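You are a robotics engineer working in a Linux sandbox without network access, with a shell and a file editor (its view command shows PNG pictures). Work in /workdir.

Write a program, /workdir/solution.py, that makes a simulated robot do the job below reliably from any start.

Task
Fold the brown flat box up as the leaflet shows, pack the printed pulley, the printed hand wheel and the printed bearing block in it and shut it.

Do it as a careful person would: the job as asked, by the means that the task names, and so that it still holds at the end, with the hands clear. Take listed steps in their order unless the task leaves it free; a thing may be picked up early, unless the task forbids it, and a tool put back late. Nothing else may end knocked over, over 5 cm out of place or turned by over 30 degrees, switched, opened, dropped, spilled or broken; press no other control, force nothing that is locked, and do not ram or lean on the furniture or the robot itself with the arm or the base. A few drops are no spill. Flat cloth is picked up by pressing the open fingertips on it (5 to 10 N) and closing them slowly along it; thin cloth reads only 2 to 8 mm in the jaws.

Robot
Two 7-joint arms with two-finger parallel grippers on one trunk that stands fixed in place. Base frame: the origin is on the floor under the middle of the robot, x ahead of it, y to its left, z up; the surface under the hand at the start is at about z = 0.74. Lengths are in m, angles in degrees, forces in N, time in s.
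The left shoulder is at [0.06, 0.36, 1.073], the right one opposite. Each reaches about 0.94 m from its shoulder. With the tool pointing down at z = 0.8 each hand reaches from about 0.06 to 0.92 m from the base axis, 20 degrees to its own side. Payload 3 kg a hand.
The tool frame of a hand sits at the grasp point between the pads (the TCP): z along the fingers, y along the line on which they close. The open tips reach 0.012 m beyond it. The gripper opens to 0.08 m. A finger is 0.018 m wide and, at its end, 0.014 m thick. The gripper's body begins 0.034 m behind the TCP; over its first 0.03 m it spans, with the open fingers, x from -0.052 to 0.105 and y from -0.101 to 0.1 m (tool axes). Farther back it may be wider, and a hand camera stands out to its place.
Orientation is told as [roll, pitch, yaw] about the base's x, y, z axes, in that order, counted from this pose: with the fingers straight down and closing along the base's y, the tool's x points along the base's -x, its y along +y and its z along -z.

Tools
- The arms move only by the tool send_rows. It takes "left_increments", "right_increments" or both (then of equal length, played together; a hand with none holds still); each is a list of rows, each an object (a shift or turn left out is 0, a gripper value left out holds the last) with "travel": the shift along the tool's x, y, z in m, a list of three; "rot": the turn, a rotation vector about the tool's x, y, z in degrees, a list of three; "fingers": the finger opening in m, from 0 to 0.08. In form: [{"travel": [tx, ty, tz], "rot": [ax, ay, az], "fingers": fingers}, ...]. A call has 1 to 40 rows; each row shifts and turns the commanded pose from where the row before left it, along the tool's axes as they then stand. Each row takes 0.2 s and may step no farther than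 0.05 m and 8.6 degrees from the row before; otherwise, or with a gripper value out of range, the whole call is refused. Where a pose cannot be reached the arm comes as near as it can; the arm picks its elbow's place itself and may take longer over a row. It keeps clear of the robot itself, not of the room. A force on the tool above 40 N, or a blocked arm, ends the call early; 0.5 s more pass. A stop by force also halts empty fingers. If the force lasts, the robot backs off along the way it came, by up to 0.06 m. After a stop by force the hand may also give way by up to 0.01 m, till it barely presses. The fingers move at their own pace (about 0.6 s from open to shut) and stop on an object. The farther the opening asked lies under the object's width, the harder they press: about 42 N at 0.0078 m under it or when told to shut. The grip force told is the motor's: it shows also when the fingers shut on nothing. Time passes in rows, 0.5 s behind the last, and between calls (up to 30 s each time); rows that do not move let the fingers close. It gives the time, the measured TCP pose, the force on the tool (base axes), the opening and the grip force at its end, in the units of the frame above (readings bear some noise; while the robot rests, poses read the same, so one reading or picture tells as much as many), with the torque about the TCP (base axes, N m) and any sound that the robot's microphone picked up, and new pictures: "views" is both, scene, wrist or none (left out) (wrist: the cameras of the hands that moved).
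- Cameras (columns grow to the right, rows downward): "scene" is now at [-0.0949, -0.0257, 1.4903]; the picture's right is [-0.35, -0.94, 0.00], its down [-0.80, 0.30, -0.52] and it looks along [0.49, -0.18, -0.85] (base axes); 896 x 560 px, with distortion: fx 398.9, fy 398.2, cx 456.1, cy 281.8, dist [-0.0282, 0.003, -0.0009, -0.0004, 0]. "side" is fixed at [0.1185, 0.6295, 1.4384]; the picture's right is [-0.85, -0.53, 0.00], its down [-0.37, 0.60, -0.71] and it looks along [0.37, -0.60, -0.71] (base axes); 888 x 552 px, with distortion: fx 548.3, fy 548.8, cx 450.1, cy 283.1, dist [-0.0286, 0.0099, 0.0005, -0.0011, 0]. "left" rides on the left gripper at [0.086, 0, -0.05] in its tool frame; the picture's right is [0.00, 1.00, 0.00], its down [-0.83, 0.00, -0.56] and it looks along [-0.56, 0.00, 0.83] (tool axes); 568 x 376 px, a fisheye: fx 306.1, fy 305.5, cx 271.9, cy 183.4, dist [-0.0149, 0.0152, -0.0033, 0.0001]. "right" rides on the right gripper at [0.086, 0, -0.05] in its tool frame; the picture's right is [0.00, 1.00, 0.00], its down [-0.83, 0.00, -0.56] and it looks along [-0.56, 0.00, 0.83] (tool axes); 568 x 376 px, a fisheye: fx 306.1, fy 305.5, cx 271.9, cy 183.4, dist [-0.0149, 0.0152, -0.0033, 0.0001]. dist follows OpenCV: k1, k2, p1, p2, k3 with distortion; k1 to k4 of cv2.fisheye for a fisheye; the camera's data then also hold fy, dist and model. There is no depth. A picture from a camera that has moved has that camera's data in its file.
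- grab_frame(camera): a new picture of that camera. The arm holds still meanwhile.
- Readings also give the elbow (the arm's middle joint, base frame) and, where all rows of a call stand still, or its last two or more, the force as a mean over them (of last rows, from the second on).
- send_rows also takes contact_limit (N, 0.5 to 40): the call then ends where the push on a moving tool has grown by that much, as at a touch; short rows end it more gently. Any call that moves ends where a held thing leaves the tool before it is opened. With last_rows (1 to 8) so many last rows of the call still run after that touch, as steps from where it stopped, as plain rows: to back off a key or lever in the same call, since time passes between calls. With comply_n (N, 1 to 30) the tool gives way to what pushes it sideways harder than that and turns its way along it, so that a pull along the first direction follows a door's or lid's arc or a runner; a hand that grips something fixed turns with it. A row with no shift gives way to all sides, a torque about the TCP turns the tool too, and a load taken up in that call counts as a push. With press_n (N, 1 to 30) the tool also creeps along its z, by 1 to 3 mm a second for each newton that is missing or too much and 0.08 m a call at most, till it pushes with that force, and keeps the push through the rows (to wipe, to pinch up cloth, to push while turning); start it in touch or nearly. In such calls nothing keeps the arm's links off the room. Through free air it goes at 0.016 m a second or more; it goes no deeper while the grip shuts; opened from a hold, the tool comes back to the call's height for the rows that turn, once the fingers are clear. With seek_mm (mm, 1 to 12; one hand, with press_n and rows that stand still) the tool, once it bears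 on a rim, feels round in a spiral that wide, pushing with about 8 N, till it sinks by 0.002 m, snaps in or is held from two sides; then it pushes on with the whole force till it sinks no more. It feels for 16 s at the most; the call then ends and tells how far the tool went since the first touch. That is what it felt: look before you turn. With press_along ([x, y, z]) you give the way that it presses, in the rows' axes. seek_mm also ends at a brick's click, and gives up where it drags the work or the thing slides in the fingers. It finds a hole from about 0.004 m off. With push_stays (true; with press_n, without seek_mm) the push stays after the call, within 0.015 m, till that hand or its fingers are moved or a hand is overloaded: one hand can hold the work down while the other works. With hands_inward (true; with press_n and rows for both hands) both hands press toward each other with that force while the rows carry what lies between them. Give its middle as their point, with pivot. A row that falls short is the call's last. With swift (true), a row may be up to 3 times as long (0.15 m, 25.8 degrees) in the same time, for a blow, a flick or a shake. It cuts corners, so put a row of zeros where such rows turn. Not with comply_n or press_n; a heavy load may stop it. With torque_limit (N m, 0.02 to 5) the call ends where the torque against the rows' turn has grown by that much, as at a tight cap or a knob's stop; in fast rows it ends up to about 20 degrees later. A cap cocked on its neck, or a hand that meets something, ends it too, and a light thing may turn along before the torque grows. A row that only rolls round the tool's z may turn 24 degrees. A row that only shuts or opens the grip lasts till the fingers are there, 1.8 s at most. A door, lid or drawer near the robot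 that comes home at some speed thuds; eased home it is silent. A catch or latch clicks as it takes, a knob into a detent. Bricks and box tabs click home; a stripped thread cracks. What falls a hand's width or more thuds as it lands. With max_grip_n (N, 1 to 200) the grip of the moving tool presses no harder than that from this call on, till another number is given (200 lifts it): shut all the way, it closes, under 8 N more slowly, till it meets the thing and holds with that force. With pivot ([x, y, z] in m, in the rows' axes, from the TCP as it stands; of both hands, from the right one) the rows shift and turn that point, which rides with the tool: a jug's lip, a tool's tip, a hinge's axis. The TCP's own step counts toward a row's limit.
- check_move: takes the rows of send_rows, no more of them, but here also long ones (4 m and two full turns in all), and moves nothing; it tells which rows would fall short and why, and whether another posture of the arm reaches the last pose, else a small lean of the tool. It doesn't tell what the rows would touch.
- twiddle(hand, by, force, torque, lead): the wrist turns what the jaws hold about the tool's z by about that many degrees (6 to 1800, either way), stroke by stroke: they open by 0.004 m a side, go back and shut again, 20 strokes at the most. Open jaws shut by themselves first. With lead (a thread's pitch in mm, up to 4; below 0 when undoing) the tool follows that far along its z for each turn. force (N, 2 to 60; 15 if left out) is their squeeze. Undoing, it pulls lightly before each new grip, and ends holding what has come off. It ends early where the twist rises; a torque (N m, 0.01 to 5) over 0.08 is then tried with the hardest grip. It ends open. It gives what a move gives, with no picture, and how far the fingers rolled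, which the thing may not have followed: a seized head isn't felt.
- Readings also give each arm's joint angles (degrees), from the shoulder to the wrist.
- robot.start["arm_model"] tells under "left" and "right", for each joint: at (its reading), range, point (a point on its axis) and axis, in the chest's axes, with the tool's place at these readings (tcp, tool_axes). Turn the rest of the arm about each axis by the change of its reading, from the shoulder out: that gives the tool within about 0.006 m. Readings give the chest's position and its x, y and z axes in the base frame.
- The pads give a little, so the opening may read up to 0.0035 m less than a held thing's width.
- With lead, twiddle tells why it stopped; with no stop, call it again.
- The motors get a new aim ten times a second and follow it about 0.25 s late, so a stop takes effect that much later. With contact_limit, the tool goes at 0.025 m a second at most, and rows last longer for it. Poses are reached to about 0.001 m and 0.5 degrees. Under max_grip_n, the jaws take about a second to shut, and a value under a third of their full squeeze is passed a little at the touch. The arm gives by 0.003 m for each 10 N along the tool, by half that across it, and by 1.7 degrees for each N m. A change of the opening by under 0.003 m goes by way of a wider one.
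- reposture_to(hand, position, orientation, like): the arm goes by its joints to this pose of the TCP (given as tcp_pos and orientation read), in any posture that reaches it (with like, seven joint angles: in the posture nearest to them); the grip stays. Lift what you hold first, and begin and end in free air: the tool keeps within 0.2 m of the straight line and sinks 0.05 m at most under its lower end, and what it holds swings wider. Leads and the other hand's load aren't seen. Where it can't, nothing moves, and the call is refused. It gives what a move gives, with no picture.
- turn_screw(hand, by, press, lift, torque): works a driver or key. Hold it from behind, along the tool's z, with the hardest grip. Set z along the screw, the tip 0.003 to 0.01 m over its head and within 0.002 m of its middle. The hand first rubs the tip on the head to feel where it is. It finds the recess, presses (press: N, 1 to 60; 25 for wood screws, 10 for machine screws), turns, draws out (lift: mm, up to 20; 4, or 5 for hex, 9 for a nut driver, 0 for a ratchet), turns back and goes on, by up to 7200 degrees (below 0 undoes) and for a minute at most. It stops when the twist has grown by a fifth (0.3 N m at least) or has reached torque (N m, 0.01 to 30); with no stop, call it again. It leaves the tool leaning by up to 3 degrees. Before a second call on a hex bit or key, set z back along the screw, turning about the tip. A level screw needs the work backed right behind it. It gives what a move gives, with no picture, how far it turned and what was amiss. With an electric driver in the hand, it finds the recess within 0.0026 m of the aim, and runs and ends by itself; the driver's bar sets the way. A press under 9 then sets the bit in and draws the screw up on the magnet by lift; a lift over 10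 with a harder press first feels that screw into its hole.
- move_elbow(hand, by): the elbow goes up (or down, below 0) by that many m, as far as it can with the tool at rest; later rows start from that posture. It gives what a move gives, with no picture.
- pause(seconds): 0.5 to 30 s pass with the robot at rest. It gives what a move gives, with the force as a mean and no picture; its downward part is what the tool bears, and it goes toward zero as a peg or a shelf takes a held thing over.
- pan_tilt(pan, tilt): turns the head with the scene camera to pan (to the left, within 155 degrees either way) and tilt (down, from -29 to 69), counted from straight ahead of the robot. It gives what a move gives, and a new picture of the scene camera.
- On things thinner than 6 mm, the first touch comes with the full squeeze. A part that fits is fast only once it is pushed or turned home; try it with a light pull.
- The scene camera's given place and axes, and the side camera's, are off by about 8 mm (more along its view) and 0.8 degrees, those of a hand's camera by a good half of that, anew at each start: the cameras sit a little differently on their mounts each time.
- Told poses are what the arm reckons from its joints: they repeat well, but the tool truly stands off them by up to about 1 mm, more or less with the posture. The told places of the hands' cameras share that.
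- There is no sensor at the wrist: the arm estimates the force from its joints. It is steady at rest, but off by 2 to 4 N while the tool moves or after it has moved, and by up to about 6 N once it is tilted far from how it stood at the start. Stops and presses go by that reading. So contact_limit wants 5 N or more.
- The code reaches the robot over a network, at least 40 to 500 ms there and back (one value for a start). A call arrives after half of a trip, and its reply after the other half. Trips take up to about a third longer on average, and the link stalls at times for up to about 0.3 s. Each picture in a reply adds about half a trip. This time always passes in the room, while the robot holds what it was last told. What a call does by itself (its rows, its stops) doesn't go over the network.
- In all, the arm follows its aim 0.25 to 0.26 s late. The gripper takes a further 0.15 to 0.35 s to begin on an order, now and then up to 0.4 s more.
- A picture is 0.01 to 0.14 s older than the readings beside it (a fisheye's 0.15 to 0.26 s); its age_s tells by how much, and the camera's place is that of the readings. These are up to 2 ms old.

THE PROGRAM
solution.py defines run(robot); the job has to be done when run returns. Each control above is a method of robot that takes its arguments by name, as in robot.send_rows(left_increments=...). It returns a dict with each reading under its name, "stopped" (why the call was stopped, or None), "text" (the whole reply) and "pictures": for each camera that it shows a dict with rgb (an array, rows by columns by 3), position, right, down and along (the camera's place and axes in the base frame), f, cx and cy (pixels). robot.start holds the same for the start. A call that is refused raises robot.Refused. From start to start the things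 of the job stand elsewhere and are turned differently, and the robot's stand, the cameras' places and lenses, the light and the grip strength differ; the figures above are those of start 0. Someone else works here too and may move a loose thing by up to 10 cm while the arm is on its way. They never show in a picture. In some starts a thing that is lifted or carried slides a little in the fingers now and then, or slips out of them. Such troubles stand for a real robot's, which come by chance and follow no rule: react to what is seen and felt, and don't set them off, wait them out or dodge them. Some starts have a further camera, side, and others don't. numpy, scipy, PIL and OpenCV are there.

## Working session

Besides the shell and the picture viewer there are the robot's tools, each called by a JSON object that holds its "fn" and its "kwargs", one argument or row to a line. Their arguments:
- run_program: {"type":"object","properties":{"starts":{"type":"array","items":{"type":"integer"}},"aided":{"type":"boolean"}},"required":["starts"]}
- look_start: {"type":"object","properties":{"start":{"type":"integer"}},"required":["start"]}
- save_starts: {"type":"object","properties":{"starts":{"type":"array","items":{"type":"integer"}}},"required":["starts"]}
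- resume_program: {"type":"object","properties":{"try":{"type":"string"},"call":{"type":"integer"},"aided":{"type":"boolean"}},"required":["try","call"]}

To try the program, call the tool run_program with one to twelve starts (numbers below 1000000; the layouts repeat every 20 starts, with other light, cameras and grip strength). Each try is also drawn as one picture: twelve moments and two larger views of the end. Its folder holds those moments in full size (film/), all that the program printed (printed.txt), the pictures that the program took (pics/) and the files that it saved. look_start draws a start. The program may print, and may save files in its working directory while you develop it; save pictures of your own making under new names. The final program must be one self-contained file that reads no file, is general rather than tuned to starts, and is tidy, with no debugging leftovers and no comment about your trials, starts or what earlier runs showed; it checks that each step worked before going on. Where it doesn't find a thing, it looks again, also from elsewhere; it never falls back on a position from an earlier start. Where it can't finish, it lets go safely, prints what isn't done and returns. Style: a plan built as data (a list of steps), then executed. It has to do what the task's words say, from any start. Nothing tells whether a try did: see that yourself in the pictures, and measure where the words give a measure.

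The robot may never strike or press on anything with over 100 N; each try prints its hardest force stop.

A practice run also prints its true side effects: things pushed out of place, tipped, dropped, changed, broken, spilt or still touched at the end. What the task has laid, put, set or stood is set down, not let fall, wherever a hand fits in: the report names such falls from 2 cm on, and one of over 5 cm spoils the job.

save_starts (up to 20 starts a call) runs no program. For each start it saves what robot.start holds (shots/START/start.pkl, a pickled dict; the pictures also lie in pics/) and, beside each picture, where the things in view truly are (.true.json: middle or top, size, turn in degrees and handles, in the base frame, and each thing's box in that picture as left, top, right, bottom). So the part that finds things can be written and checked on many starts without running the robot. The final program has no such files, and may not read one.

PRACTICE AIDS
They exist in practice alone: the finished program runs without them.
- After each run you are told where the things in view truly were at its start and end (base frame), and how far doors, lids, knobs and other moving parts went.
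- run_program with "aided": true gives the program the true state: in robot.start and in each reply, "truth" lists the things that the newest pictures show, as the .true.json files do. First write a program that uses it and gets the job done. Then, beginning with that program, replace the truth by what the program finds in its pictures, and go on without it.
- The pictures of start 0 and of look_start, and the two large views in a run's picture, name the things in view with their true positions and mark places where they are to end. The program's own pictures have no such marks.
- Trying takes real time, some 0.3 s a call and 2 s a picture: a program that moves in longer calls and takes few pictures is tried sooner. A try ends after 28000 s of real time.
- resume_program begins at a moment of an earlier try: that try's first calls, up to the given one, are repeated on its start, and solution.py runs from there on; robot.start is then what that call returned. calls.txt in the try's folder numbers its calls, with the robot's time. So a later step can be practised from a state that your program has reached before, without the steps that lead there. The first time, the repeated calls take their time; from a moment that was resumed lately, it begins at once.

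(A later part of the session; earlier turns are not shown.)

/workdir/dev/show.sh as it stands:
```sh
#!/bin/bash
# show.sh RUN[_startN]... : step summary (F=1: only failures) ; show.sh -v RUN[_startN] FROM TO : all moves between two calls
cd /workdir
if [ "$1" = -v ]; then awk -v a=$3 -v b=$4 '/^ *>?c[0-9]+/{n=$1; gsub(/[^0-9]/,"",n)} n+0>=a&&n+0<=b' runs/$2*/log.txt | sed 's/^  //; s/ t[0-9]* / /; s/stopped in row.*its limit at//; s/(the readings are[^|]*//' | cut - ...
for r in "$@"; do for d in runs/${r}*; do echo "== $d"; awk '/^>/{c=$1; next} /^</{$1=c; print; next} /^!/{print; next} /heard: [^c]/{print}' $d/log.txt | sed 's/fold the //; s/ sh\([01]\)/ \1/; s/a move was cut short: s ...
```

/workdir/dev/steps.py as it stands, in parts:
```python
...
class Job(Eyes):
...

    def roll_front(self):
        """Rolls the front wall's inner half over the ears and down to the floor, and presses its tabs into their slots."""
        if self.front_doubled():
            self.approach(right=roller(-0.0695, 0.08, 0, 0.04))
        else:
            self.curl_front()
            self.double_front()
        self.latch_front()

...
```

View /workdir/runs/054_start40/film.png

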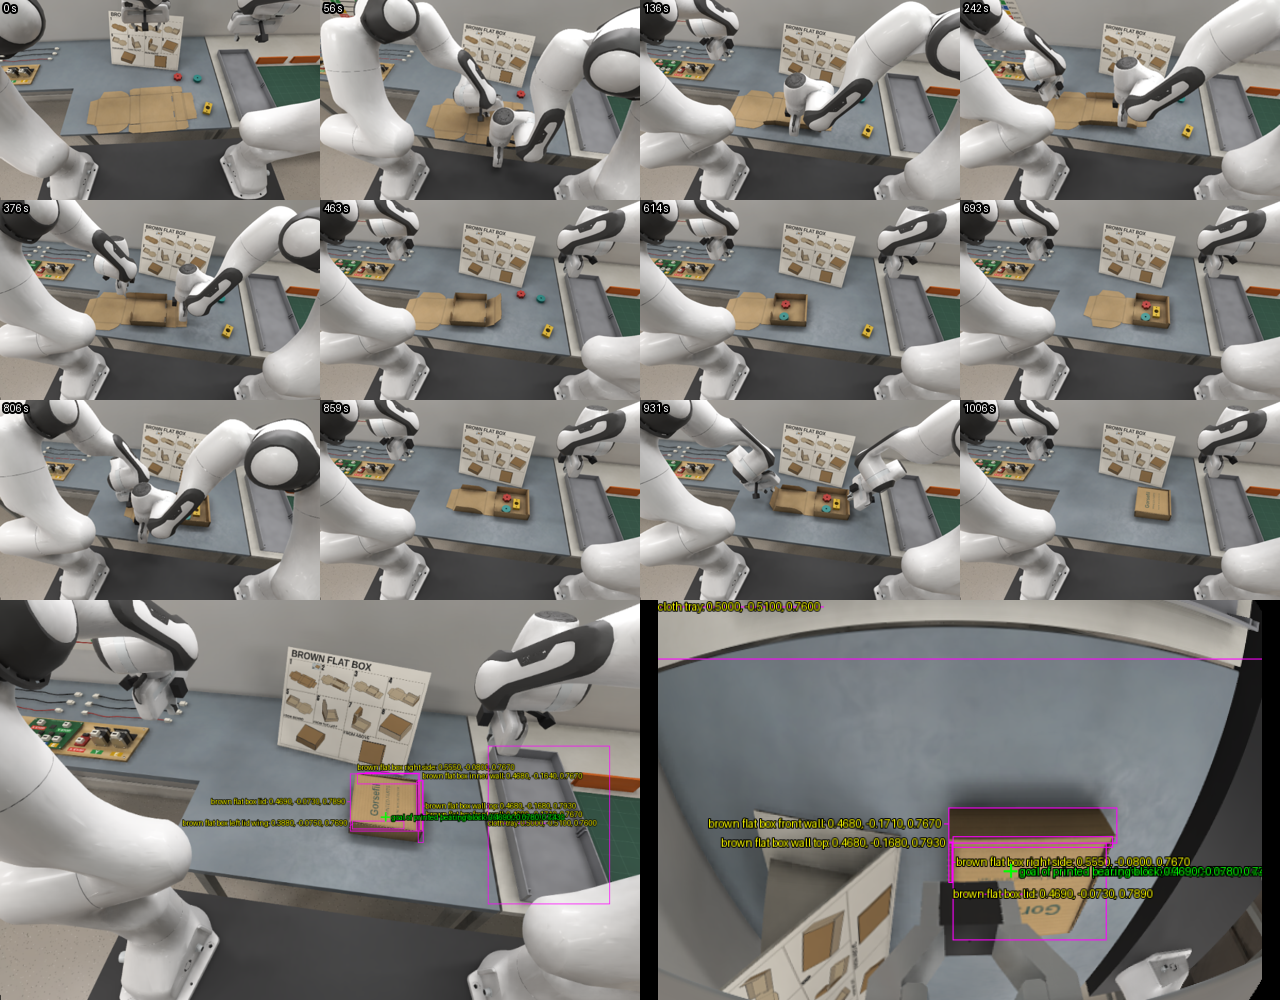

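```bash
cd /workdir; W=150 dev/show.sh -v 054_start43 225 241; echo; W=150 dev/show.sh -v 054_start22 228 250; echo;  W=150 dev/show.sh -v 054_start45 229 250
```

```text
c225 rest R[97.8 -488.1 220.7] e[-0.4 1.1 0.7] F[0 -1 0]  | 
< ok raise the front wall sh0.78 (0.404 0.178 6) err[-1 -1] -0.0 Lfe=80/88
>c225 roll the front wall over and lock it J1 [-30 -15]
c226 curl_front L[-35.2 48.0 30.7] e[-0.2 -0.0 0.7] F[1 -0 1] R[0.3 -235.2 25.9] e[0.3 -0.2 0.1] F[0 1 0] w24.0  | box=[-1 0 1] y-0 t0 fw=28
c228 pin L[-35.5 48.4 8.4] e[-0.5 0.4 -0.7] F[-0 0 1]  | 
c229 pin L[-34.1 48.7 3.9] e[3.8 -0.2 6.8] F[0 -4 21]  | box=[-1 0 0] y-0 t0
c230 pin L[-34.1 48.7 3.8] e[4.1 1.7 8.5] F[1 3 26]  | 
c231 curl_front R[0.7 -100.2 78.3] e[0.7 -0.9 1.4] F[-1 -1 2] w23.8  | fw=81 in=6 top=38
c232 curl_front R[0.6 -88.3 71.0] e[0.6 -0.4 2.0] F[-1 -0 4] w24.1  | Rfe=89 fw=85 in=9 top=46
c233 curl_front R[0.6 -83.0 64.2] e[0.6 -0.1 2.2] F[-1 0 6] w24.3  | Lfe=89 in=11 top=56
c234 curl_front R[0.5 -92.4 60.6] e[0.5 0.5 2.6] F[-1 1 7] w24.1  | Lfe=88 Rfe=88 fw=73 top=71
c235 curl_front R[0.7 -92.9 58.7] e[0.7 -1.0 8.8] F[-4 -5 22] w23.8  | fw=71 in=6 top=80
c236 curl_front R[0.9 -92.6 59.4] e[0.0 0.0 0.0] F[-2 1 4] w24.1 STOP  40 N | box=[-0 0 0] y-0 t0
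c237 curl_front L[-33.1 48.3 3.8] e[5.1 1.4 8.5] F[3 3 30]  | top=79
c238 curl_front R[1.5 -91.9 58.9] e[0.0 0.0 0.0] F[-3 1 5] w24.0 STOP  48 N | box=[1 2 0] y-0 t0 fw=70 in=4 top=82
! roll the front wall over and lock it: a move was cut short:  48 N 
c239 let_go L[-32.2 48.7 133.7] e[-0.2 0.4 -0.9] F[-1 -1 -0] R[1.9 -92.7 187.2] e[0.4 -0.7 -1.7] F[-0 -0 1] w24.0  | box=[-1 33 0] y-0 t0 fw=44 in=1 t
c240 rest L[179.5 306.0 217.8] e[0.5 0.8 -2.2] F[-1 -1 -0] R[94.2 -490.0 217.4] e[-0.7 0.3 -2.6] F[-0 -1 2]  | 

c229 pin L[-34.6 49.0 8.0] e[0.4 1.0 -1.1] F[1 1 -0]  | 
c230 pin L[-34.6 49.0 4.5] e[3.2 -0.1 7.3] F[-1 -0 22]  | box=[1 -2 0] y-0 t0
c231 pin L[-34.5 49.0 4.3] e[4.5 1.0 8.8] F[2 3 24]  | 
c232 curl_front R[0.4 -98.7 76.8] e[0.4 0.5 -0.0] F[-2 -3 1] w23.8  | Lfe=89 Rfe=89 fw=86 in=5 top=33
c233 curl_front R[0.2 -87.9 70.0] e[0.2 0.0 1.1] F[-1 -0 2] w24.2  | Lfe=92 Rfe=93 fw=90 in=9 top=41
c234 curl_front R[0.4 -82.5 63.2] e[0.4 0.3 1.3] F[-0 -1 4] w24.4  | Lfe=94 Rfe=94 in=11 top=51
c235 curl_front R[0.3 -92.1 59.6] e[0.3 0.8 1.7] F[-0 0 7] w24.6  | Lfe=88 Rfe=88 fw=78 top=68
c236 curl_front R[0.6 -92.3 58.7] e[0.6 -0.4 8.8] F[-6 -4 25] w23.5  | in=7 top=73
c237 curl_front R[1.6 -90.4 58.3] e[0.0 0.0 0.0] F[-1 -0 3] w25.5 STOP  46 N | Rfe=88 fw=81 top=70
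c238 curl_front L[-33.4 49.4 4.2] e[5.6 1.4 8.7] F[5 7 29]  | fw=79
c239 curl_front R[1.4 -90.0 47.5] e[1.4 -0.1 4.5] F[2 0 10] w25.7  | Lfe=89 Ls=90 Rfe=89 Rs=90 in=11 top=93
c240 curl_front R[0.2 -88.4 50.5] e[0.2 -0.6 0.6] F[1 -1 3] w25.5  | Ls=88 Rs=88 fw=82 in=7 top=87
c241 curl_front R[0.0 -85.8 47.0] e[0.0 -0.4 3.0] F[-1 -0 10] w25.5  | Lfe=92 Ls=90 Rfe=92 Rs=90 fw=86 in=9 top=92
c242 double_front L[-0.6 200.5 27.5] e[-0.6 0.5 -2.5] F[0 1 -0]  | Lfe=89 Rfe=89 top=95
c243 pin L[0.2 199.9 8.3] e[0.2 -0.1 -0.2] F[1 2 -1]  | 
c244 pin L[0.5 199.8 4.1] e[4.3 -1.7 8.1] F[3 -3 21]  | 
c245 pin L[0.5 199.8 3.8] e[4.4 -1.4 9.9] F[1 1 27]  | 
c246 double_front R[-0.3 -80.4 40.8] e[-0.3 -1.6 1.4] F[-1 -3 5] w36.5  | Lfe=92 Rfe=92 fw=90
c247 double_front R[-0.8 -77.4 36.7] e[-0.8 0.2 2.4] F[1 -0 5] w36.5  | Ls=90 Rs=90 in=18 top=98
c248 double_front R[-0.7 -76.3 28.1] e[-0.7 0.3 2.1] F[-3 1 5] w36.7  | Lfe=91 Rfe=91 in=34
c249 double_front R[-1.0 -78.5 13.6] e[-1.0 0.5 0.1] F[-1 3 1] w31.9  | Lfe=90 Rfe=90 box=[1 -2 1] y-0 t0 in=52
c250 double_front R[-1.0 -87.5 16.2] e[-1.0 2.0 1.7] F[-4 5 1] w14.5/15  | Ls=88 Rs=88 box=[1 -2 0] y-0 t0 fw=89 in=98 top=74

c229 rest R[29.4 -449.0 219.6] e[-0.0 -0.3 -0.4] F[0 0 -1]  | 
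< ok raise the front wall sh0.74 (0.473 0.144 6) err[3 -1] -0.4 Lfe=81/89 Lbe=80/89
>c229 roll the front wall over and lock it J1 [-33 -17]
c230 curl_front L[-35.6 47.8 30.8] e[-0.6 -0.2 0.8] F[0 -1 1] R[0.4 -234.4 29.0] e[0.4 0.6 -0.8] F[0 2 -1] w24.0  | box=[3 -1 0] y-0 t0 fw=32
c232 pin L[-34.5 48.3 9.6] e[0.5 0.3 0.6] F[-1 -0 1]  | 
c233 pin L[-34.5 48.4 4.5] e[3.4 -0.5 7.4] F[1 -3 19]  | 
c234 pin L[-34.5 48.4 4.3] e[3.4 1.0 9.6] F[-2 3 27]  | 
c235 curl_front R[-0.3 -99.8 77.9] e[-0.3 -0.6 1.0] F[-0 -0 -2] w24.0  | fw=82 in=6 top=37
c236 curl_front R[0.0 -88.6 70.2] e[0.0 -0.8 1.3] F[1 -0 1] w24.3  | fw=85 in=9 top=47
c237 curl_front R[-0.1 -83.1 62.9] e[-0.1 -0.2 1.0] F[0 1 3] w24.6  | Rfe=89 in=11 top=57
c238 curl_front R[-0.1 -93.4 59.8] e[-0.1 -0.5 1.9] F[0 2 3] w24.6  | Rfe=88 fw=73 top=71
c239 curl_front R[-0.0 -93.8 58.1] e[-0.0 -2.0 8.2] F[-6 -4 20] w23.7  | fw=72 in=5 top=80
c240 curl_front R[0.0 -93.7 57.6] e[0.0 -3.9 14.6] F[-10 -9 36] w22.7  | in=2 top=84
c241 curl_front R[0.2 -89.6 59.1] e[0.2 -1.7 9.2] F[-6 -4 19] w23.0  | fw=77 top=78
c242 curl_front R[0.3 -87.0 59.1] e[0.3 -1.6 15.2] F[-9 -6 34] w21.8  | Lfe=92 Rfe=89 fw=80 top=78
c243 double_front L[0.2 200.4 30.9] e[0.2 0.4 0.9] F[0 0 1]  | box=[3 -1 1] y-0 t0 in=1
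c244 pin L[-0.7 199.2 8.2] e[-0.7 -0.8 -0.3] F[0 0 1]  | box=[4 -0 1] y-0 t0
c245 pin L[-0.2 200.1 4.1] e[3.6 -1.3 8.1] F[2 -3 22]  | 
c246 pin L[-0.2 200.2 3.7] e[4.0 -1.4 10.2] F[0 -3 29]  | 
! roll the front wall over and lock it: the inner wall sits on the ears
c247 let_go L[-1.9 201.3 122.7] e[-1.7 1.2 -10.9] F[-1 -0 1] R[0.5 -86.1 174.0] e[-0.2 0.8 -15.1] F[-0 1 -3] w24.0  | Lfe=89 Rfe=88 box=[2 58 0] y-0 t
c248 rest L[115.1 346.6 207.4] e[-0.7 1.3 -12.6] F[-0 -0 -0] R[27.1 -450.1 201.8] e[-0.1 -0.4 -18.2] F[1 0 -2]  | 
```

```bash
cd /workdir; W=250 dev/show.sh -v 054_start47 156 161; grep -h -B22 "out of reach" runs/054_start47/text.txt | head -24 | grep -v chest | cut -c1-300; grep -h "out of reach" runs/054*/text.txt | cut -c1-250 | sort | uniq -c; grep -h "^>" runs/054_start47/log.txt | sed 's/fold the//' | cut -c1-70
```

```text
>c156 fold the near back ear in J1 [-27 -25]
c157 fold_ear L[55.1 294.5 30.6] e[0.1 -0.5 0.6] F[-1 1 2] R[-90.1 89.5 134.9] e[-0.6 1.2 4.9] F[0 1 -0] w30.1  | 
c158 fold_ear R[-93.8 125.9 134.9] e[0.5 -7.4 53.8] F[1 1 1] w30.1 rot[-35 2 -0]  right hand out of reach, approached as far as the arm can: row 21 (row 21: the arm would meet the other arm; short by 0.001 m and  | 
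! fold the near back ear in: a pose is out of reach
c159 let_go L[54.7 294.0 160.4] e[-0.4 -0.3 -0.3] F[-2 1 1] R[-94.0 125.6 199.7] e[-0.2 -0.4 -0.3] F[1 0 -0] w30.1  | 
c160 rest L[210.6 284.4 219.7] e[0.3 0.0 -0.3] F[-2 1 -0] R[141.8 -512.6 221.5] e[-0.4 0.1 1.5] F[-0 1 1]  | 
right joints allow a turn about the tool's z of: [50.0, -220.0]
head pan, tilt: [8.0, 52.0]
-- 158 send_rows 
clock: 303.3
left_tcp_pos: [0.3973, 0.4995, 0.782]
left_orientation: [-15.1, -12.1, -83.6]
left_ft_force: [-1.0, 0.6, 1.1]
left_ft_torque: [0.1, -0.03, 0.17]
left_gripper_width: 0.0
left_grasp_force: 24.1
left_joint angles: [-29.9, 15.9, 5.5, 148.9, 8.8, 33.7, -117.8]
left_elbow: [0.2069, 0.436, 1.3542]
right_tcp_pos: [0.2596, 0.3161, 0.8869]
right_orientation: [3.1, 2.6, -119.8]
right_ft_force: [1.1, 0.9, 0.8]
right_ft_torque: [0.06, 0.02, -0.14]
right_gripper_width: 0.0301
right_grasp_force: 0.1
right_joint angles: [23.6, 79.3, 82.6, 85.7, -82.8, 84.1, -131.8]
right_elbow: [0.314, -0.16, 1.1209]
right hand out of reach, approached as far as the arm can: row 21 (row 21: the arm would meet the other arm; short by 0.001 m and 4.0 degrees)
--
      1 right hand out of reach, approached as far as the arm can: row 2 (row 2: the arm would meet the other arm; short by 0.004 m and 0.0 degrees)
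      1 right hand out of reach, approached as far as the arm can: row 20 (row 20: the arm would meet the other arm; short by 0.01 m and 1.0 degrees)
      1 right hand out of reach, approached as far as the arm can: row 20 (row 20: the arm would meet the other arm; short by 0.019 m and 2.0 degrees)
      1 right hand out of reach, approached as far as the arm can: row 21 (row 21: the arm would meet the other arm; short by 0.001 m and 4.0 degrees)
      1 right hand out of reach, approached as far as the arm can: row 22 (row 22: the arm would meet the other arm; short by 0.001 m and 3.0 degrees)
      1 right hand out of reach, approached as far as the arm can: row 22 (row 22: the arm would meet the other arm; short by 0.001 m and 4.0 degrees)
      2 right hand out of reach, approached as far as the arm can: row 23 (row 23: the arm would meet the other arm; short by 0.002 m and 7.0 degrees)
      1 right hand out of reach, approached as far as the arm can: row 25 (row 25: the arm would meet the other arm; short by 0.001 m and 4.0 degrees)
>c0 t0 find the flat box J1 [1 30]
>c16 t27  near side up J1 [-29 -4]
>c55 t101 make room for the walls J1 [-27 -5]
>c69 t127  far side up J1 [-27 -2]
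>c112 t204  near front ear in J1 [-31 -4]
>c134 t247  far front ear in J1 [-29 -26]
>c156 t293  near back ear in J1 [-27 -25]
>c167 t326  near back ear in J1 [-26 -19]
>c178 t360  near back ear in J1 [-24 -21]
>c189 t394  near back ear in J1 [-23 -10]
>c200 t429  near back ear in J1 [-49 -17]
```

```bash
cd /workdir; for r in 049_start25 049_start31 049_start22 049_start10 049_start20 054_start57 054_start40 054_start49; do [ -d runs/$r ] || continue; echo $r; awk '/roll the front wall/&&/^>/{n++} n==1' runs/$r/log.txt | grep -v " pin " | sed 's/^  //; s/ t[0-9]* / /; s/stopped in row.*its limit at//; s/(the readings are[^|]*//; s/curl_front//; s/roll_front//' | cut -c1-140 | sed -n 2,10p; done
```

```text
049_start25
c226  L[-35.2 48.9 28.6] e[-0.2 0.9 -1.4] F[1 0 0] R[-0.0 -234.5 30.3] e[-0.0 0.5 1.4] F[-0 1 -1] w23.9  | box=[0 0 0] y-0 t0 fw=32
c231  R[-0.2 -99.4 77.3] e[-0.2 -0.1 0.4] F[0 -1 -1] w23.9  | Lfe=88 Ls=80 Rfe=88 Rs=78 box=[0 0 0] y-0 t0 fw=82 in=7 top=36
c232  R[-0.0 -87.6 70.8] e[-0.0 0.3 1.9] F[0 1 2] w24.2  | Lfe=91 Rfe=93 box=[1 0 0] y-0 t0 fw=87 in=10 top=42
c233  R[-0.2 -82.7 64.7] e[-0.2 0.1 2.8] F[0 1 5] w24.4  | Lfe=92 Rfe=95 Rs=79 in=16 top=47
c234  R[-0.0 -89.3 61.4] e[-0.0 1.6 3.4] F[-0 4 5] w24.6  | Lfe=88 Ls=81 Rfe=90 fw=83 top=52
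c235  R[0.1 -87.4 56.5] e[0.1 1.5 6.5] F[-5 3 13] w25.3  | Ls=82 Rfe=92 Rs=81 in=30 top=53
c236  R[0.2 -86.2 49.7] e[0.2 1.7 6.7] F[-3 3 12] w25.3  | Ls=84 Rfe=91 Rs=84 in=53
c237  R[0.1 -86.5 51.5] e[0.1 0.4 1.6] F[-1 1 1] w24.8  | Rfe=88 Rs=83 in=47 top=54
c238  R[0.3 -85.2 48.5] e[0.3 0.2 4.6] F[-2 1 8] w25.1  | Lfe=89 Rfe=90 Rs=85 fw=85 in=52 top=56
049_start31
c221  L[-34.3 48.0 28.5] e[0.7 0.0 -1.5] F[0 1 2] R[-0.5 -234.1 28.1] e[-0.5 0.9 -0.9] F[-1 1 1] w24.0  | box=[2 0 0] y-1 t0 fw=31
c226  R[0.4 -99.4 77.6] e[0.4 -0.2 0.8] F[1 1 1] w24.0  | Lfe=88 Ls=79 Rfe=88 Rs=79 fw=82 in=6 top=37
c227  R[0.4 -87.5 70.7] e[0.4 0.4 1.8] F[1 1 4] w24.0  | Lfe=90 Rfe=90 fw=86 in=12 top=42
c228  R[0.4 -82.6 64.2] e[0.4 0.3 2.2] F[2 1 6] w24.8  | Lfe=91 Rfe=91 fw=87 in=23
c229  R[0.6 -89.1 61.1] e[0.6 1.8 3.1] F[0 3 8] w25.2  | Lfe=88 Ls=80 Rfe=88 Rs=80 fw=84 in=24 top=45
c230  R[0.4 -86.6 54.9] e[0.4 2.2 4.9] F[0 3 12] w25.6  | fw=85 in=48 top=40
c231  R[0.5 -85.9 49.8] e[0.5 1.9 6.8] F[-2 5 16] w26.0  | Ls=81 Rs=81 fw=86 in=70 top=33
c232  R[0.6 -86.2 51.5] e[0.6 0.7 1.6] F[2 1 3] w24.8  | fw=86 in=63 top=38
c233  R[0.6 -84.7 47.7] e[0.6 0.7 3.7] F[-1 0 10] w24.8  | Lfe=89 Ls=82 Rfe=89 Rs=82 fw=87 in=70 top=40
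049_start22
c271  L[-35.3 47.7 29.5] e[-0.3 -0.3 -0.5] F[0 2 0] R[0.8 -234.6 48.3] e[0.8 0.4 -1.0] F[-1 -0 -2] w24.0  | box=[0 -2 0] y-0 t0
c276  R[-0.0 -100.4 76.5] e[-0.0 -1.1 -0.4] F[2 -4 0] w23.1  | Lfe=108 Ls=79 Rfe=108 Rs=79 fw=93 in=10 top=12
c277  R[0.4 -88.6 69.6] e[0.4 -0.7 0.7] F[-1 -4 3] w23.3  | Lfe=115 Rfe=114 fw=94 in=12 top=29
c278  R[0.4 -83.2 62.6] e[0.4 -0.4 0.7] F[-1 -2 5] w24.0  | Lfe=114 Rfe=113 top=43
c279  R[0.5 -89.4 60.6] e[0.5 1.4 2.7] F[-2 2 8] w24.9  | Lfe=95 Rfe=95 fw=86 top=54
c280  R[0.3 -87.1 54.5] e[0.3 1.8 4.5] F[-3 2 11] w25.5  | Lfe=98 Ls=84 Rfe=99 Rs=83 top=70
c281  R[0.5 -87.2 47.2] e[0.5 0.6 4.3] F[1 1 10] w25.3  | Lfe=96 Ls=90 Rfe=96 Rs=90 fw=85 in=12 top=90
c282  R[0.3 -86.5 50.1] e[0.3 0.4 0.2] F[1 -1 3] w25.3  | Lfe=91 Ls=88 Rfe=92 Rs=88 fw=86 in=7 top=85
c283  R[0.5 -85.0 47.1] e[0.5 0.4 3.2] F[-0 -2 8] w25.5  | Lfe=92 Ls=89 Rfe=93 Rs=89 fw=88 in=9 top=90
049_start20
c221  L[-37.4 50.0 30.0] e[-2.4 2.0 -0.0] F[-0 -0 3] R[0.3 -235.2 28.1] e[0.3 -0.2 0.2] F[-0 -0 0] w24.0  | box=[1 0 1] y-0 t0 fw=29
c227  R[0.4 -99.7 76.9] e[0.4 -0.5 0.0] F[-1 -3 0] w23.9  | Lfe=87 Ls=80 Rfe=87 Rs=79 fw=80 in=6 top=42
c228  R[0.2 -98.9 76.7] e[0.2 -11.0 7.8] F[-0 -2 0] w24.0  right hand out of reach, approached as far as the arm can: row 2 (row 2: the arm 
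! roll the front wall over and lock it: a move was cut short: out of reach
c229 let_go L[-35.3 48.8 125.7] e[-0.6 1.3 -8.8] F[1 1 1] R[0.2 -98.8 198.4] e[-0.1 0.1 -1.6] F[-1 0 -0] w24.0  | Lfe=81 Rfe=80 box=[1 56 0]
c230 rest L[195.9 331.2 207.1] e[0.1 1.7 -12.9] F[-1 -0 1] R[112.1 -466.4 217.8] e[0.9 -0.4 -2.2] F[-1 -1 -0]  | 
c234 view R[23.0 -17.9 179.8] e[-2.1 -0.1 -0.2] F[-2 -1 2] w79.5  | 
c237 rest R[110.7 -466.4 220.1] e[-0.5 -0.4 0.1] F[-0 -1 -0]  | 
< FAIL roll the front wall over and lock it sh0.74 (0.384 0.207 6) err[1 0] 0.0 
054_start57
c235  L[-35.8 47.7 29.3] e[-0.8 -0.3 -0.7] F[0 -1 -1] R[0.6 -234.4 49.4] e[0.6 0.6 0.1] F[-0 1 -0] w23.9  | box=[-0 0 0] y-0 t0
c240  R[-0.1 -101.1 76.4] e[-0.1 -1.8 -0.5] F[-0 -4 -1] w23.2  | Lfe=102 Rfe=100 fw=91 in=10 top=13
c241  R[0.2 -89.6 69.8] e[0.2 -1.7 0.9] F[0 -4 2] w23.2  | Lfe=107 Rfe=105 in=13 top=30
c242  R[0.2 -83.7 63.4] e[0.2 -0.8 1.5] F[-1 -2 2] w23.6  | Ls=84 top=44
c243  R[0.7 -91.4 60.9] e[0.7 1.5 2.9] F[-0 1 6] w24.7  | Lfe=89 Rfe=89 fw=85 top=53
c244  R[0.5 -91.2 54.7] e[0.5 0.6 4.7] F[-3 1 11] w25.1  | fw=82 in=11 top=71
c245  R[0.4 -89.0 47.1] e[0.4 0.8 4.1] F[-1 1 10] w25.1  | Lfe=90 Ls=90 Rfe=90 Rs=90 in=10 top=94
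c246  R[0.6 -87.8 51.3] e[0.6 0.1 1.4] F[0 -1 4] w24.3  | Lfe=89 Ls=87 Rfe=89 Rs=87 fw=84 in=6 top=84
c247  R[0.5 -85.2 47.2] e[0.5 0.1 3.3] F[-2 0 8] w24.7  | Lfe=92 Ls=89 Rfe=92 Rs=89 fw=86 in=8 top=92
054_start40
c238  L[-35.7 47.7 30.6] e[-0.7 -0.3 0.6] F[0 -1 -0] R[-0.6 -234.5 34.4] e[-0.6 0.5 0.2] F[-0 1 0] w24.1  | 
c243  R[1.0 -99.2 77.6] e[1.0 0.0 0.7] F[-1 -2 0] w23.8  | Lfe=89 Rfe=89 fw=87 in=6 top=30
c244  R[1.4 -87.9 70.5] e[1.4 -0.0 1.5] F[-1 -2 4] w24.1  | Lfe=92 Rfe=93 fw=91 in=9 top=38
c245  R[1.2 -82.6 64.0] e[1.2 0.2 2.0] F[-1 -1 6] w24.1  | Lfe=92 Rfe=94 in=11 top=48
c246  R[1.2 -92.0 60.5] e[1.2 0.9 2.5] F[-0 2 6] w24.4  | Lfe=88 Ls=86 Rfe=88 fw=78 top=65
c247  R[1.4 -92.0 58.8] e[1.4 -0.2 8.8] F[-4 -3 24] w23.8  | in=9 top=71
c248  R[2.4 -88.9 59.8] e[0.0 0.0 0.0] F[3 1 3] w25.5 STOP  42 N | Rfe=88 box=[0 -0 0] y0 t0 fw=83 in=7 top=65
c249  L[-33.8 48.1 4.4] e[3.9 0.3 7.8] F[1 1 29]  | fw=81 top=66
c250  R[2.2 -89.2 47.5] e[2.2 0.6 4.5] F[5 1 15] w24.9  | Lfe=89 Ls=90 Rs=90 fw=80 in=12 top=93
054_start49
c226  L[-35.5 47.6 30.7] e[-0.5 -0.4 0.7] F[0 -0 -2] R[-1.4 -236.1 25.6] e[-1.4 -1.1 -0.2] F[0 2 -1] w24.1  | box=[2 0 1] y-0 t0 fw=27
c231  R[0.5 -99.6 77.3] e[0.5 -0.3 0.4] F[2 -3 1] w23.8  | fw=79 in=6 top=43
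c232  R[0.8 -88.0 70.2] e[0.8 -0.1 1.3] F[1 -0 5] w24.1  | Rfe=89 fw=83 in=9 top=50
c233  R[0.8 -82.9 62.8] e[0.8 0.0 0.9] F[0 -0 6] w24.1  | in=10 top=61
c234  R[0.7 -93.2 59.6] e[0.7 -0.3 1.7] F[1 2 6] w24.5  | Rfe=88 fw=71 top=74
c235  R[0.9 -93.9 58.1] e[0.9 -2.0 8.2] F[-4 -7 26] w23.4  | fw=70 in=3 top=84
c236  R[1.7 -94.9 57.9] e[0.0 0.0 0.0] F[0 -0 3] w24.1 STOP  48 N | box=[3 1 0] y-0 t0 fw=68 in=4
c237  L[-33.0 47.5 4.5] e[3.5 1.1 7.6] F[4 7 30]  | 
c238  R[2.6 -95.0 57.7] e[0.0 0.0 0.0] F[1 -1 6] w24.1 STOP  49 N | fw=66 top=86
```

```bash
cd /workdir; W=150 dev/show.sh -v 054_start45 255 300 | grep -v " pin \|rest\|view" | sed 's/curl_front//; s/double_front/D/; s/latch_front/L/'; echo; W=150 dev/show.sh -v 054_start22 250 268 | grep -v " pin \|rest\|view" | sed 's/curl_front//; s/double_front/D/; s/latch_front/L/'; echo; W=150 dev/show.sh -v 054_start57 250 275 | grep -v " pin \|rest\|view" | sed 's/curl_front//; s/double_front/D/; s/latch_front/L/'
```

```text
< FAIL roll the front wall over and lock it sh0.66 (0.466 0.202 7) err[3 -0] -0.6 Lfe=81/89 Lbe=80/88 top=52/43
>c255 roll the front wall over and lock it J1 [-33 -15]
c256  L[-36.1 47.1 30.6] e[-1.1 -0.9 0.6] F[-0 -0 2] R[-0.5 -183.9 51.9] e[-0.5 0.3 -0.0] F[-1 -0 -3] w49.9  | box=[3 -0 0] y-1 t0
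c261  R[-0.6 -77.2 53.3] e[-0.6 -0.1 1.4] F[1 -2 -1] w49.9  | Lfe=99 Rfe=97 fw=91 in=5 top=60
c262  R[0.2 -87.0 56.0] e[0.2 0.9 2.0] F[-0 1 -2] w24.0  | Lfe=92 Rfe=91 fw=87 in=4 top=59
c263  R[0.4 -87.4 47.2] e[0.4 0.5 4.6] F[0 -0 6] w25.0/5  | Lfe=91 Ls=87 Rs=87 fw=85 in=10 top=83
c264  R[0.3 -87.9 50.1] e[0.3 -0.0 1.5] F[1 0 0] w24.3  | Lfe=91 Ls=86 Rfe=90 Rs=86 in=6 top=77
c265  R[0.4 -86.7 47.3] e[0.4 0.6 5.0] F[0 -0 6] w24.3  | Lfe=92 Ls=88 Rfe=92 Rs=88 fw=86 in=8 top=86
c266 D L[0.8 199.6 29.8] e[0.8 -0.4 -0.2] F[-1 -1 1]  | top=89
c270 D R[0.7 -79.5 41.9] e[0.7 -0.7 2.5] F[-1 -3 1] w35.8  | Lfe=93 Ls=89 Rfe=93 Rs=89 fw=91 top=91
c271 D R[0.5 -77.3 37.9] e[0.5 0.3 3.6] F[0 -0 4] w36.2  | Ls=90 Rs=90 in=14 top=98
c272 D R[-0.1 -75.7 29.1] e[-0.1 0.9 3.1] F[1 1 7] w36.5  | Lfe=93 Rfe=92 in=31
c273 D R[-0.8 -77.5 14.9] e[-0.8 1.5 1.4] F[1 5 1] w32.0  | Lfe=91 Rfe=91 box=[3 -0 1] y-1 t0 in=50
c274 D R[-0.9 -83.5 17.1] e[-0.9 6.0 2.6] F[3 13 -2] w20.5/17  | Lfe=90 Ls=90 Rfe=90 box=[3 -0 1] y-1 t1 fw=89 in=72 top=90
c275 D R[-1.1 -86.2 17.2] e[-1.1 7.3 2.2] F[2 15 -2] w17.0/14  | Rs=89 box=[3 -1 1] y-1 t0 in=88 top=79
c276 pause  | Ls=89 box=[2 -1 1] y-1 t0 fw=90 in=109 top=70
c277 D R[-1.3 -89.7 17.0] e[-1.3 -0.2 2.5] F[-3 -2 4] w9.9/15  | Rs=88 box=[2 -1 0] y-1 t0
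c280 grip_card R[-0.2 -88.6 16.9] e[-0.2 0.9 2.4] F[1 -1 0] w9.3/21  | 
c281 L R[-0.4 -88.5 16.8] e[-0.4 1.0 2.3] F[-0 -2 1] w9.3/7  | box=[3 1 1] y-1 t0
c282 L R[0.3 -87.4 7.5] e[0.3 2.1 5.5] F[-1 -2 10] w9.3/6  heard: click, click | box=[3 2 1] y-1 t0 in=99 top=82
c283 pause  | 
c284 L R[-0.3 -88.6 7.5] e[-0.3 0.9 0.5] F[-1 -0 0] w9.3/7  | box=[2 -0 1] y0 t0
c285 L R[-0.2 -88.7 7.6] e[-0.2 0.8 0.6] F[0 -1 -2] w49.3  | box=[2 -0 0] y0 t0 in=97
c286 L R[0.3 -87.4 61.3] e[0.3 0.6 1.3] F[-0 -1 -1]  | 
c287 L R[0.5 -86.3 53.5] e[0.5 1.7 9.5] F[-6 -5 16]  | Lfe=91 Rfe=91 fw=90 in=95 top=84
c288 pause  | Rs=89 in=93 top=86
c289 L R[-0.5 -87.4 70.4] e[-0.5 0.6 0.4] F[0 -0 -2]  | Lfe=90 Rfe=90 box=[2 -0 1] y0 t0 fw=89
< ok roll the front wall over and lock it sh0.73 (0.466 0.201 7) err[2 1] -0.1 Lbe=80/88
>c298 pack the pulley J1 [-35 13]
c299 pack R[146.5 -426.4 60.6] e[0.1 0.1 -1.4] F[-1 -1 -0] w75.8  | box=[2 1 1] y-0 t0 part=[146 -425 10] t0

c250 D R[-1.0 -87.5 16.2] e[-1.0 2.0 1.7] F[-4 5 1] w14.5/15  | Ls=88 Rs=88 box=[1 -2 0] y-0 t0 fw=89 in=98 top=74
c251 D R[-1.3 -90.8 16.1] e[-1.3 2.7 1.1] F[-0 7 0] w9.2/21  | box=[1 -3 1] y-0 t0 bw=-2 fw=90 in=107 lid=2
c252 pause  | 
c253 D R[-1.2 -90.7 16.1] e[-1.2 -1.2 1.6] F[-4 -3 6] w9.2/21  | bw=-1 lid=0
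c256 grip_card R[-0.2 -89.5 16.2] e[-0.2 -0.0 1.7] F[-1 -1 5] w9.2/21  | 
c257 L R[-0.2 -89.5 16.2] e[-0.2 0.0 1.7] F[-1 -0 2] w9.5/6  | top=74
c258 L R[0.5 -89.0 9.0] e[0.5 0.5 7.0] F[-3 -2 14] w9.5/7  heard: click, click | box=[1 -1 1] y-0 t0 in=99 top=82
c259 pause  | box=[2 -1 1] y-0 t0
c260 L R[0.5 -89.3 9.0] e[0.5 0.2 2.0] F[1 1 4] w9.5/7  | box=[1 -1 1] y1 t0
c261 L R[0.7 -90.2 9.1] e[0.7 -0.7 2.1] F[0 -0 -1] w49.5  | box=[1 -2 1] y1 t0 in=97
c262 L R[-0.4 -88.9 59.7] e[-0.4 -0.9 -0.3] F[-1 -0 -1]  | 
c263 L R[0.0 -87.6 54.4] e[0.0 0.4 10.4] F[-7 -4 22]  | Lfe=91 Ls=89 Rfe=91 Rs=89 box=[2 -2 0] y1 t0 fw=90 in=92 top=87
c264 pause  | in=91 top=88
c265 L R[-0.7 -88.7 70.2] e[-0.7 -0.7 0.2] F[-1 -0 0]  | Lfe=90 Rfe=90 box=[2 -2 1] y1 t0 fw=89

c252 D R[0.6 -79.5 41.0] e[0.6 -0.7 1.6] F[-0 -1 4] w35.7  | Lfe=91 Rfe=91 fw=90 top=94
c253 D R[0.9 -76.7 36.8] e[0.9 0.9 2.5] F[-1 -0 6] w36.1  | in=18 top=98
c254 D R[0.3 -75.6 28.1] e[0.3 1.0 2.1] F[-0 2 4] w36.1  | Lfe=90 Rfe=90 in=36
c255 D R[-0.2 -78.7 14.1] e[-0.2 0.3 0.6] F[0 2 2] w31.5  | box=[-0 0 1] y-0 t0 in=54
c256 D R[-0.2 -85.5 16.5] e[-0.2 4.0 2.0] F[-0 11 3] w14.8/17  | Ls=89 Rs=88 box=[1 0 0] y-0 t0 fw=89 in=97 top=74
c257 D R[-0.5 -89.3 16.5] e[0.0 0.0 0.0] F[2 4 -0] w9.1/21 STOP  40 N | box=[1 -1 1] y-1 t0 bw=-1 fw=90 in=108 lid=1 top=72
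c258 D L[1.9 200.1 3.9] e[6.6 -2.0 9.7] F[5 -7 33]  | bw=-1
c259 D R[-0.4 -89.4 16.3] e[-0.4 4.1 1.3] F[-0 10 2] w9.1/21  | 
c260 pause  | bw=-1
c261 D R[-0.3 -89.4 16.3] e[-0.3 0.1 1.8] F[-3 -0 5] w9.1/21  | in=107 top=73
c264 grip_card R[1.4 -88.9 16.2] e[1.4 0.6 1.7] F[-1 1 4] w9.1/21  | box=[1 0 1] y1 t0
c265 L R[1.2 -88.8 16.1] e[1.2 0.7 1.6] F[1 -0 5] w9.5/7  | in=106 top=74
c266 L R[1.3 -87.7 8.9] e[1.3 1.8 6.9] F[-2 -1 15] w9.5/7  heard: click, click | box=[-0 0 1] y1 t0 in=98 top=82
c267 pause  | box=[-0 1 1] y1 t0
c268 L R[1.6 -87.8 8.7] e[1.6 1.7 1.7] F[1 2 4] w9.5/7  | box=[-0 0 1] y1 t0
c269 L R[1.2 -88.1 8.9] e[1.2 1.4 1.9] F[0 1 5] w49.4  | in=96
c270 L R[0.9 -87.8 59.7] e[0.9 0.2 -0.3] F[-1 0 1]  | 
c271 L R[1.1 -86.5 54.5] e[1.1 1.5 10.5] F[-7 -6 24]  | Lfe=91 Rfe=91 box=[-0 0 0] y1 t0 in=92 top=87
c272 pause  | Rs=89 in=90 top=89
c273 L R[0.1 -87.2 69.6] e[0.1 0.8 -0.4] F[0 1 0]  | Lfe=90 Rfe=90 box=[-0 1 0] y1 t0
```

```bash
cd /workdir; cat dev/fake.py; grep -B20 "out of reach" runs/054_start48/text.txt | grep "joint angles\|out of\|tcp_pos\|^-- " | cut -c1-160
```

```text
"""offline dry run: kinematics, arm-arm clearance"""
import sys,pickle,json,numpy as np
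sys.path.insert(0,'/workdir/dev')
from kin import *
R0=np.diag([-1.,1,-1])
class Refused(Exception): pass
CT=np.load('/workdir/dev/ctrl.npy').reshape(3,7,4)
def fore_hand(h,q):
    p,R,P,A=ARM[h].fk(q); W=P[4]; a5=A[4]*np.sign(A[4]@(W-P[3])); M=np.c_[a5,A[5],np.cross(a5,A[5])]
    return W+CT[:,:3,:3]@M.T,p+CT[:,3:,:3]@R.T
def ctrl_gap(G):
    return np.mean(np.minimum(*[(np.linalg.norm(G[a][0][:,:,None]-G[b][1][:,None],axis=3)-CT[:,:3,3,None]-CT[:,None,3:,3]).min((1,2)) for a,b in(('left','right'),('right','left'))]))
class Fake:
    Refused=Refused
    def __init__(s,n):
        s.start=pickle.load(open(f'/workdir/shots/{n}/start.pkl','rb')); s.q={};s.p={};s.R={};s.f={}
        T={}
        import glob
        for f in glob.glob(f'/workdir/shots/{n}/pics/*.true.json'):
            for t in json.load(open(f))['things']: T[t['name']]=t
        s.things=T; s.start['truth']=list(T.values())
        for h in('left','right'):
            s.q[h]=np.array(s.start[h+'_joint angles']); s.p[h]=np.array(s.start[h+'_tcp_pos']); s.R[h]=Rot.from_euler('xyz',s.start[h+'_orientation'],degrees=True).as_matrix()@R0; s.f[h]=0.08
        s.t=0; s.reset(); s.S={h:ARM[h].spheres(s.q[h],0.08) for h in s.q}
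    def reset(s): s.minc=(9,0,0); s.mina=9; s.minf=9; s.j6=99; s.sw=0; s.short=0; s.lim=99; s.leaf=9
    def reply(s):
        pass
        r={'clock':s.t,'stopped':None,'text':'','pictures':{c:None for c in('scene','side','left','right')}}
        for h in s.q:
            r[h+'_tcp_pos']=s.p[h].tolist(); r[h+'_orientation']=Rot.from_matrix(s.R[h]@R0).as_euler('xyz',degrees=True).tolist(); r[h+'_gripper_width']=s.f[h]; r[h+'_ft_force']=[0,0,0]; r[h+'_grasp_force']=0; r[h+'_ft_torque']=[0,0,0]; r[h+'_joint angles']=s.q[h].tolist()
        return r
    def leaflet_gap(s,S):
        t=s.things.get('box leaflet')
        if not t: return 9
        a=np.radians(t['yaw']); d=S[:,:2]-t['centre'][:2]; u=d@[np.cos(a),np.sin(a)]; v=d@[-np.sin(a),np.cos(a)]; z=S[:,2]-0.74
        # v: toward the back; sloping face from (-.0965,0) to (+.0965,.265)
        n=np.array([-.265,.193])/np.hypot(.265,.193); face=(v+.0965)*n[0]+z*n[1]
        return (np.max([face,np.abs(u)-.21,z-.265,-.0965-v],0)-S[:,3]).min()
    def send_rows(s,left_increments=None,right_increments=None,**kw):
        rows={h:r for h,r in(('left',left_increments),('right',right_increments)) if r}
        n=len(next(iter(rows.values()))); assert 1<=n<=40
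        for k in range(n):
            for h,r in rows.items():
                row=r[k]; tr=np.array(row.get('travel',[0,0,0.])); ro=np.array(row.get('rot',[0,0,0.]))
                assert np.linalg.norm(tr)<=.05 and np.linalg.norm(ro)<=8.6
                s.p[h]=s.p[h]+s.R[h]@tr; s.R[h]=s.R[h]@Rot.from_rotvec(ro,degrees=True).as_matrix(); s.f[h]=row.get('fingers',s.f[h])
                if row:
                    s.q[h],e,er=ARM[h].ik(s.q[h],s.p[h],s.R[h]); s.short=max(s.short,e+er*.003); s.S[h]=ARM[h].spheres(s.q[h],s.f[h])
                    m=np.minimum(s.q[h]-ARM[h].rng[:,0],ARM[h].rng[:,1]-s.q[h]); s.lim=min(s.lim,m.min()); s.j6=min(s.j6,s.q[h][5]); s.leaf=min(s.leaf,s.leaflet_gap(s.S[h]))
            c=clearance(s.S['left'],s.S['right'])
            if c[0]<s.minc[0]: s.minc=(c[0],c[1],c[2],s.S['left'][c[1],2]-.74)
            NH=len(hand_spheres(0)); L,Rr=s.S['left'],s.S['right']
            s.mina=min(s.mina,clearance(L[:-NH],Rr)[0],clearance(L,Rr[:-NH])[0])
            G={h:fore_hand(h,s.q[h]) for h in s.q}
            s.minf=min(s.minf,ctrl_gap(G))
            s.t+=.2
        s.t+=.8
        return s.reply()
    def reposture_to(s,hand,position,orientation,like):
        h=hand; s.p[h]=np.array(position); s.R[h]=Rot.from_euler('xyz',orientation,degrees=True).as_matrix()@R0
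        s.q[h]=ARM[h].ik(like,s.p[h],s.R[h],100)[0]; s.S[h]=ARM[h].spheres(s.q[h],s.f[h]); s.t+=3; return s.reply()
    def pause(s,seconds): s.t+=seconds; return s.reply()
    def grab_frame(s,camera): return s.reply()
    def pan_tilt(s,pan,tilt): return s.reply()
    def summary(s):
        o='c%3.0f a%3.0f f%3.0f s%2.0f j%2.0f w%3.0f'%(s.minc[0]*1000,s.mina*1000,s.minf*1000,s.short*1000,s.lim,s.j6)+(' L%.0f'%(s.leaf*1000) if s.leaf<.03 else ''); s.reset(); return o

def nominal(h,p,sw,axes_of):
    from scipy.optimize import least_squares
    R=axes_of(p); tcp=p[:3]-0.012*R[:,2]; A=ARM[h]; s=1 if h=='left' else -1
    q=np.array([0,20,0,120,0,50,-90.])
    for w in np.linspace(0,sw,4):
        def res(q):
            pc,Rc,P,_=A.fk(q); S=P[1]; W=P[4]; E=P[3]; u=(W-S)/np.linalg.norm(W-S); e=E-S; e-=u*(e@u); e/=np.linalg.norm(e)
            lat=np.cross([0,0,1],u); lat/=np.linalg.norm(lat)
            return np.r_[pc-tcp,Rot.from_matrix(R@Rc.T).as_rotvec(),0.3*(s*e@lat-np.sin(np.radians(w)))]
        q=least_squares(res,q+.01,x_scale=50,diff_step=1e-4).x
    return q.round(0)
-- 159 send_rows 
left_tcp_pos: [0.4257, 0.5112, 0.7816]
left_joint angles: [-27.9, 18.9, 3.7, 143.2, 8.4, 36.5, -117.0]
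right_tcp_pos: [0.2859, 0.3351, 0.8841]
right_joint angles: [26.9, 82.1, 83.8, 77.9, -86.1, 86.2, -166.4]
right hand out of reach, approached as far as the arm can: row 25 (row 25: the arm would meet the other arm; short by 0.001 m and 4.0 degrees)
-- 254 grab_frame 
-- 255 send_rows 
left_tcp_pos: [0.55, 0.5001, 0.972]
left_joint angles: [-53.6, 1.5, 37.6, 132.9, -1.2, 46.1, -105.1]
right_tcp_pos: [0.3168, 0.3991, 0.9316]
right_joint angles: [45.1, 48.5, 31.4, 84.5, -6.0, 26.0, 65.4]
right hand out of reach, approached as far as the arm can: row 20 (row 20: the arm would meet the other arm; short by 0.01 m and 1.0 degrees)
-- 290 grab_frame 
-- 291 send_rows 
left_tcp_pos: [0.5496, 0.5004, 0.9722]
left_joint angles: [-57.0, 1.3, 41.1, 133.3, -1.0, 45.5, -105.0]
right_tcp_pos: [0.3131, 0.3991, 0.9301]
right_joint angles: [44.8, 48.5, 31.9, 85.3, -6.9, 25.0, 65.3]
right hand out of reach, approached as far as the arm can: row 20 (row 20: the arm would meet the other arm; short by 0.019 m and 2.0 degrees)
```

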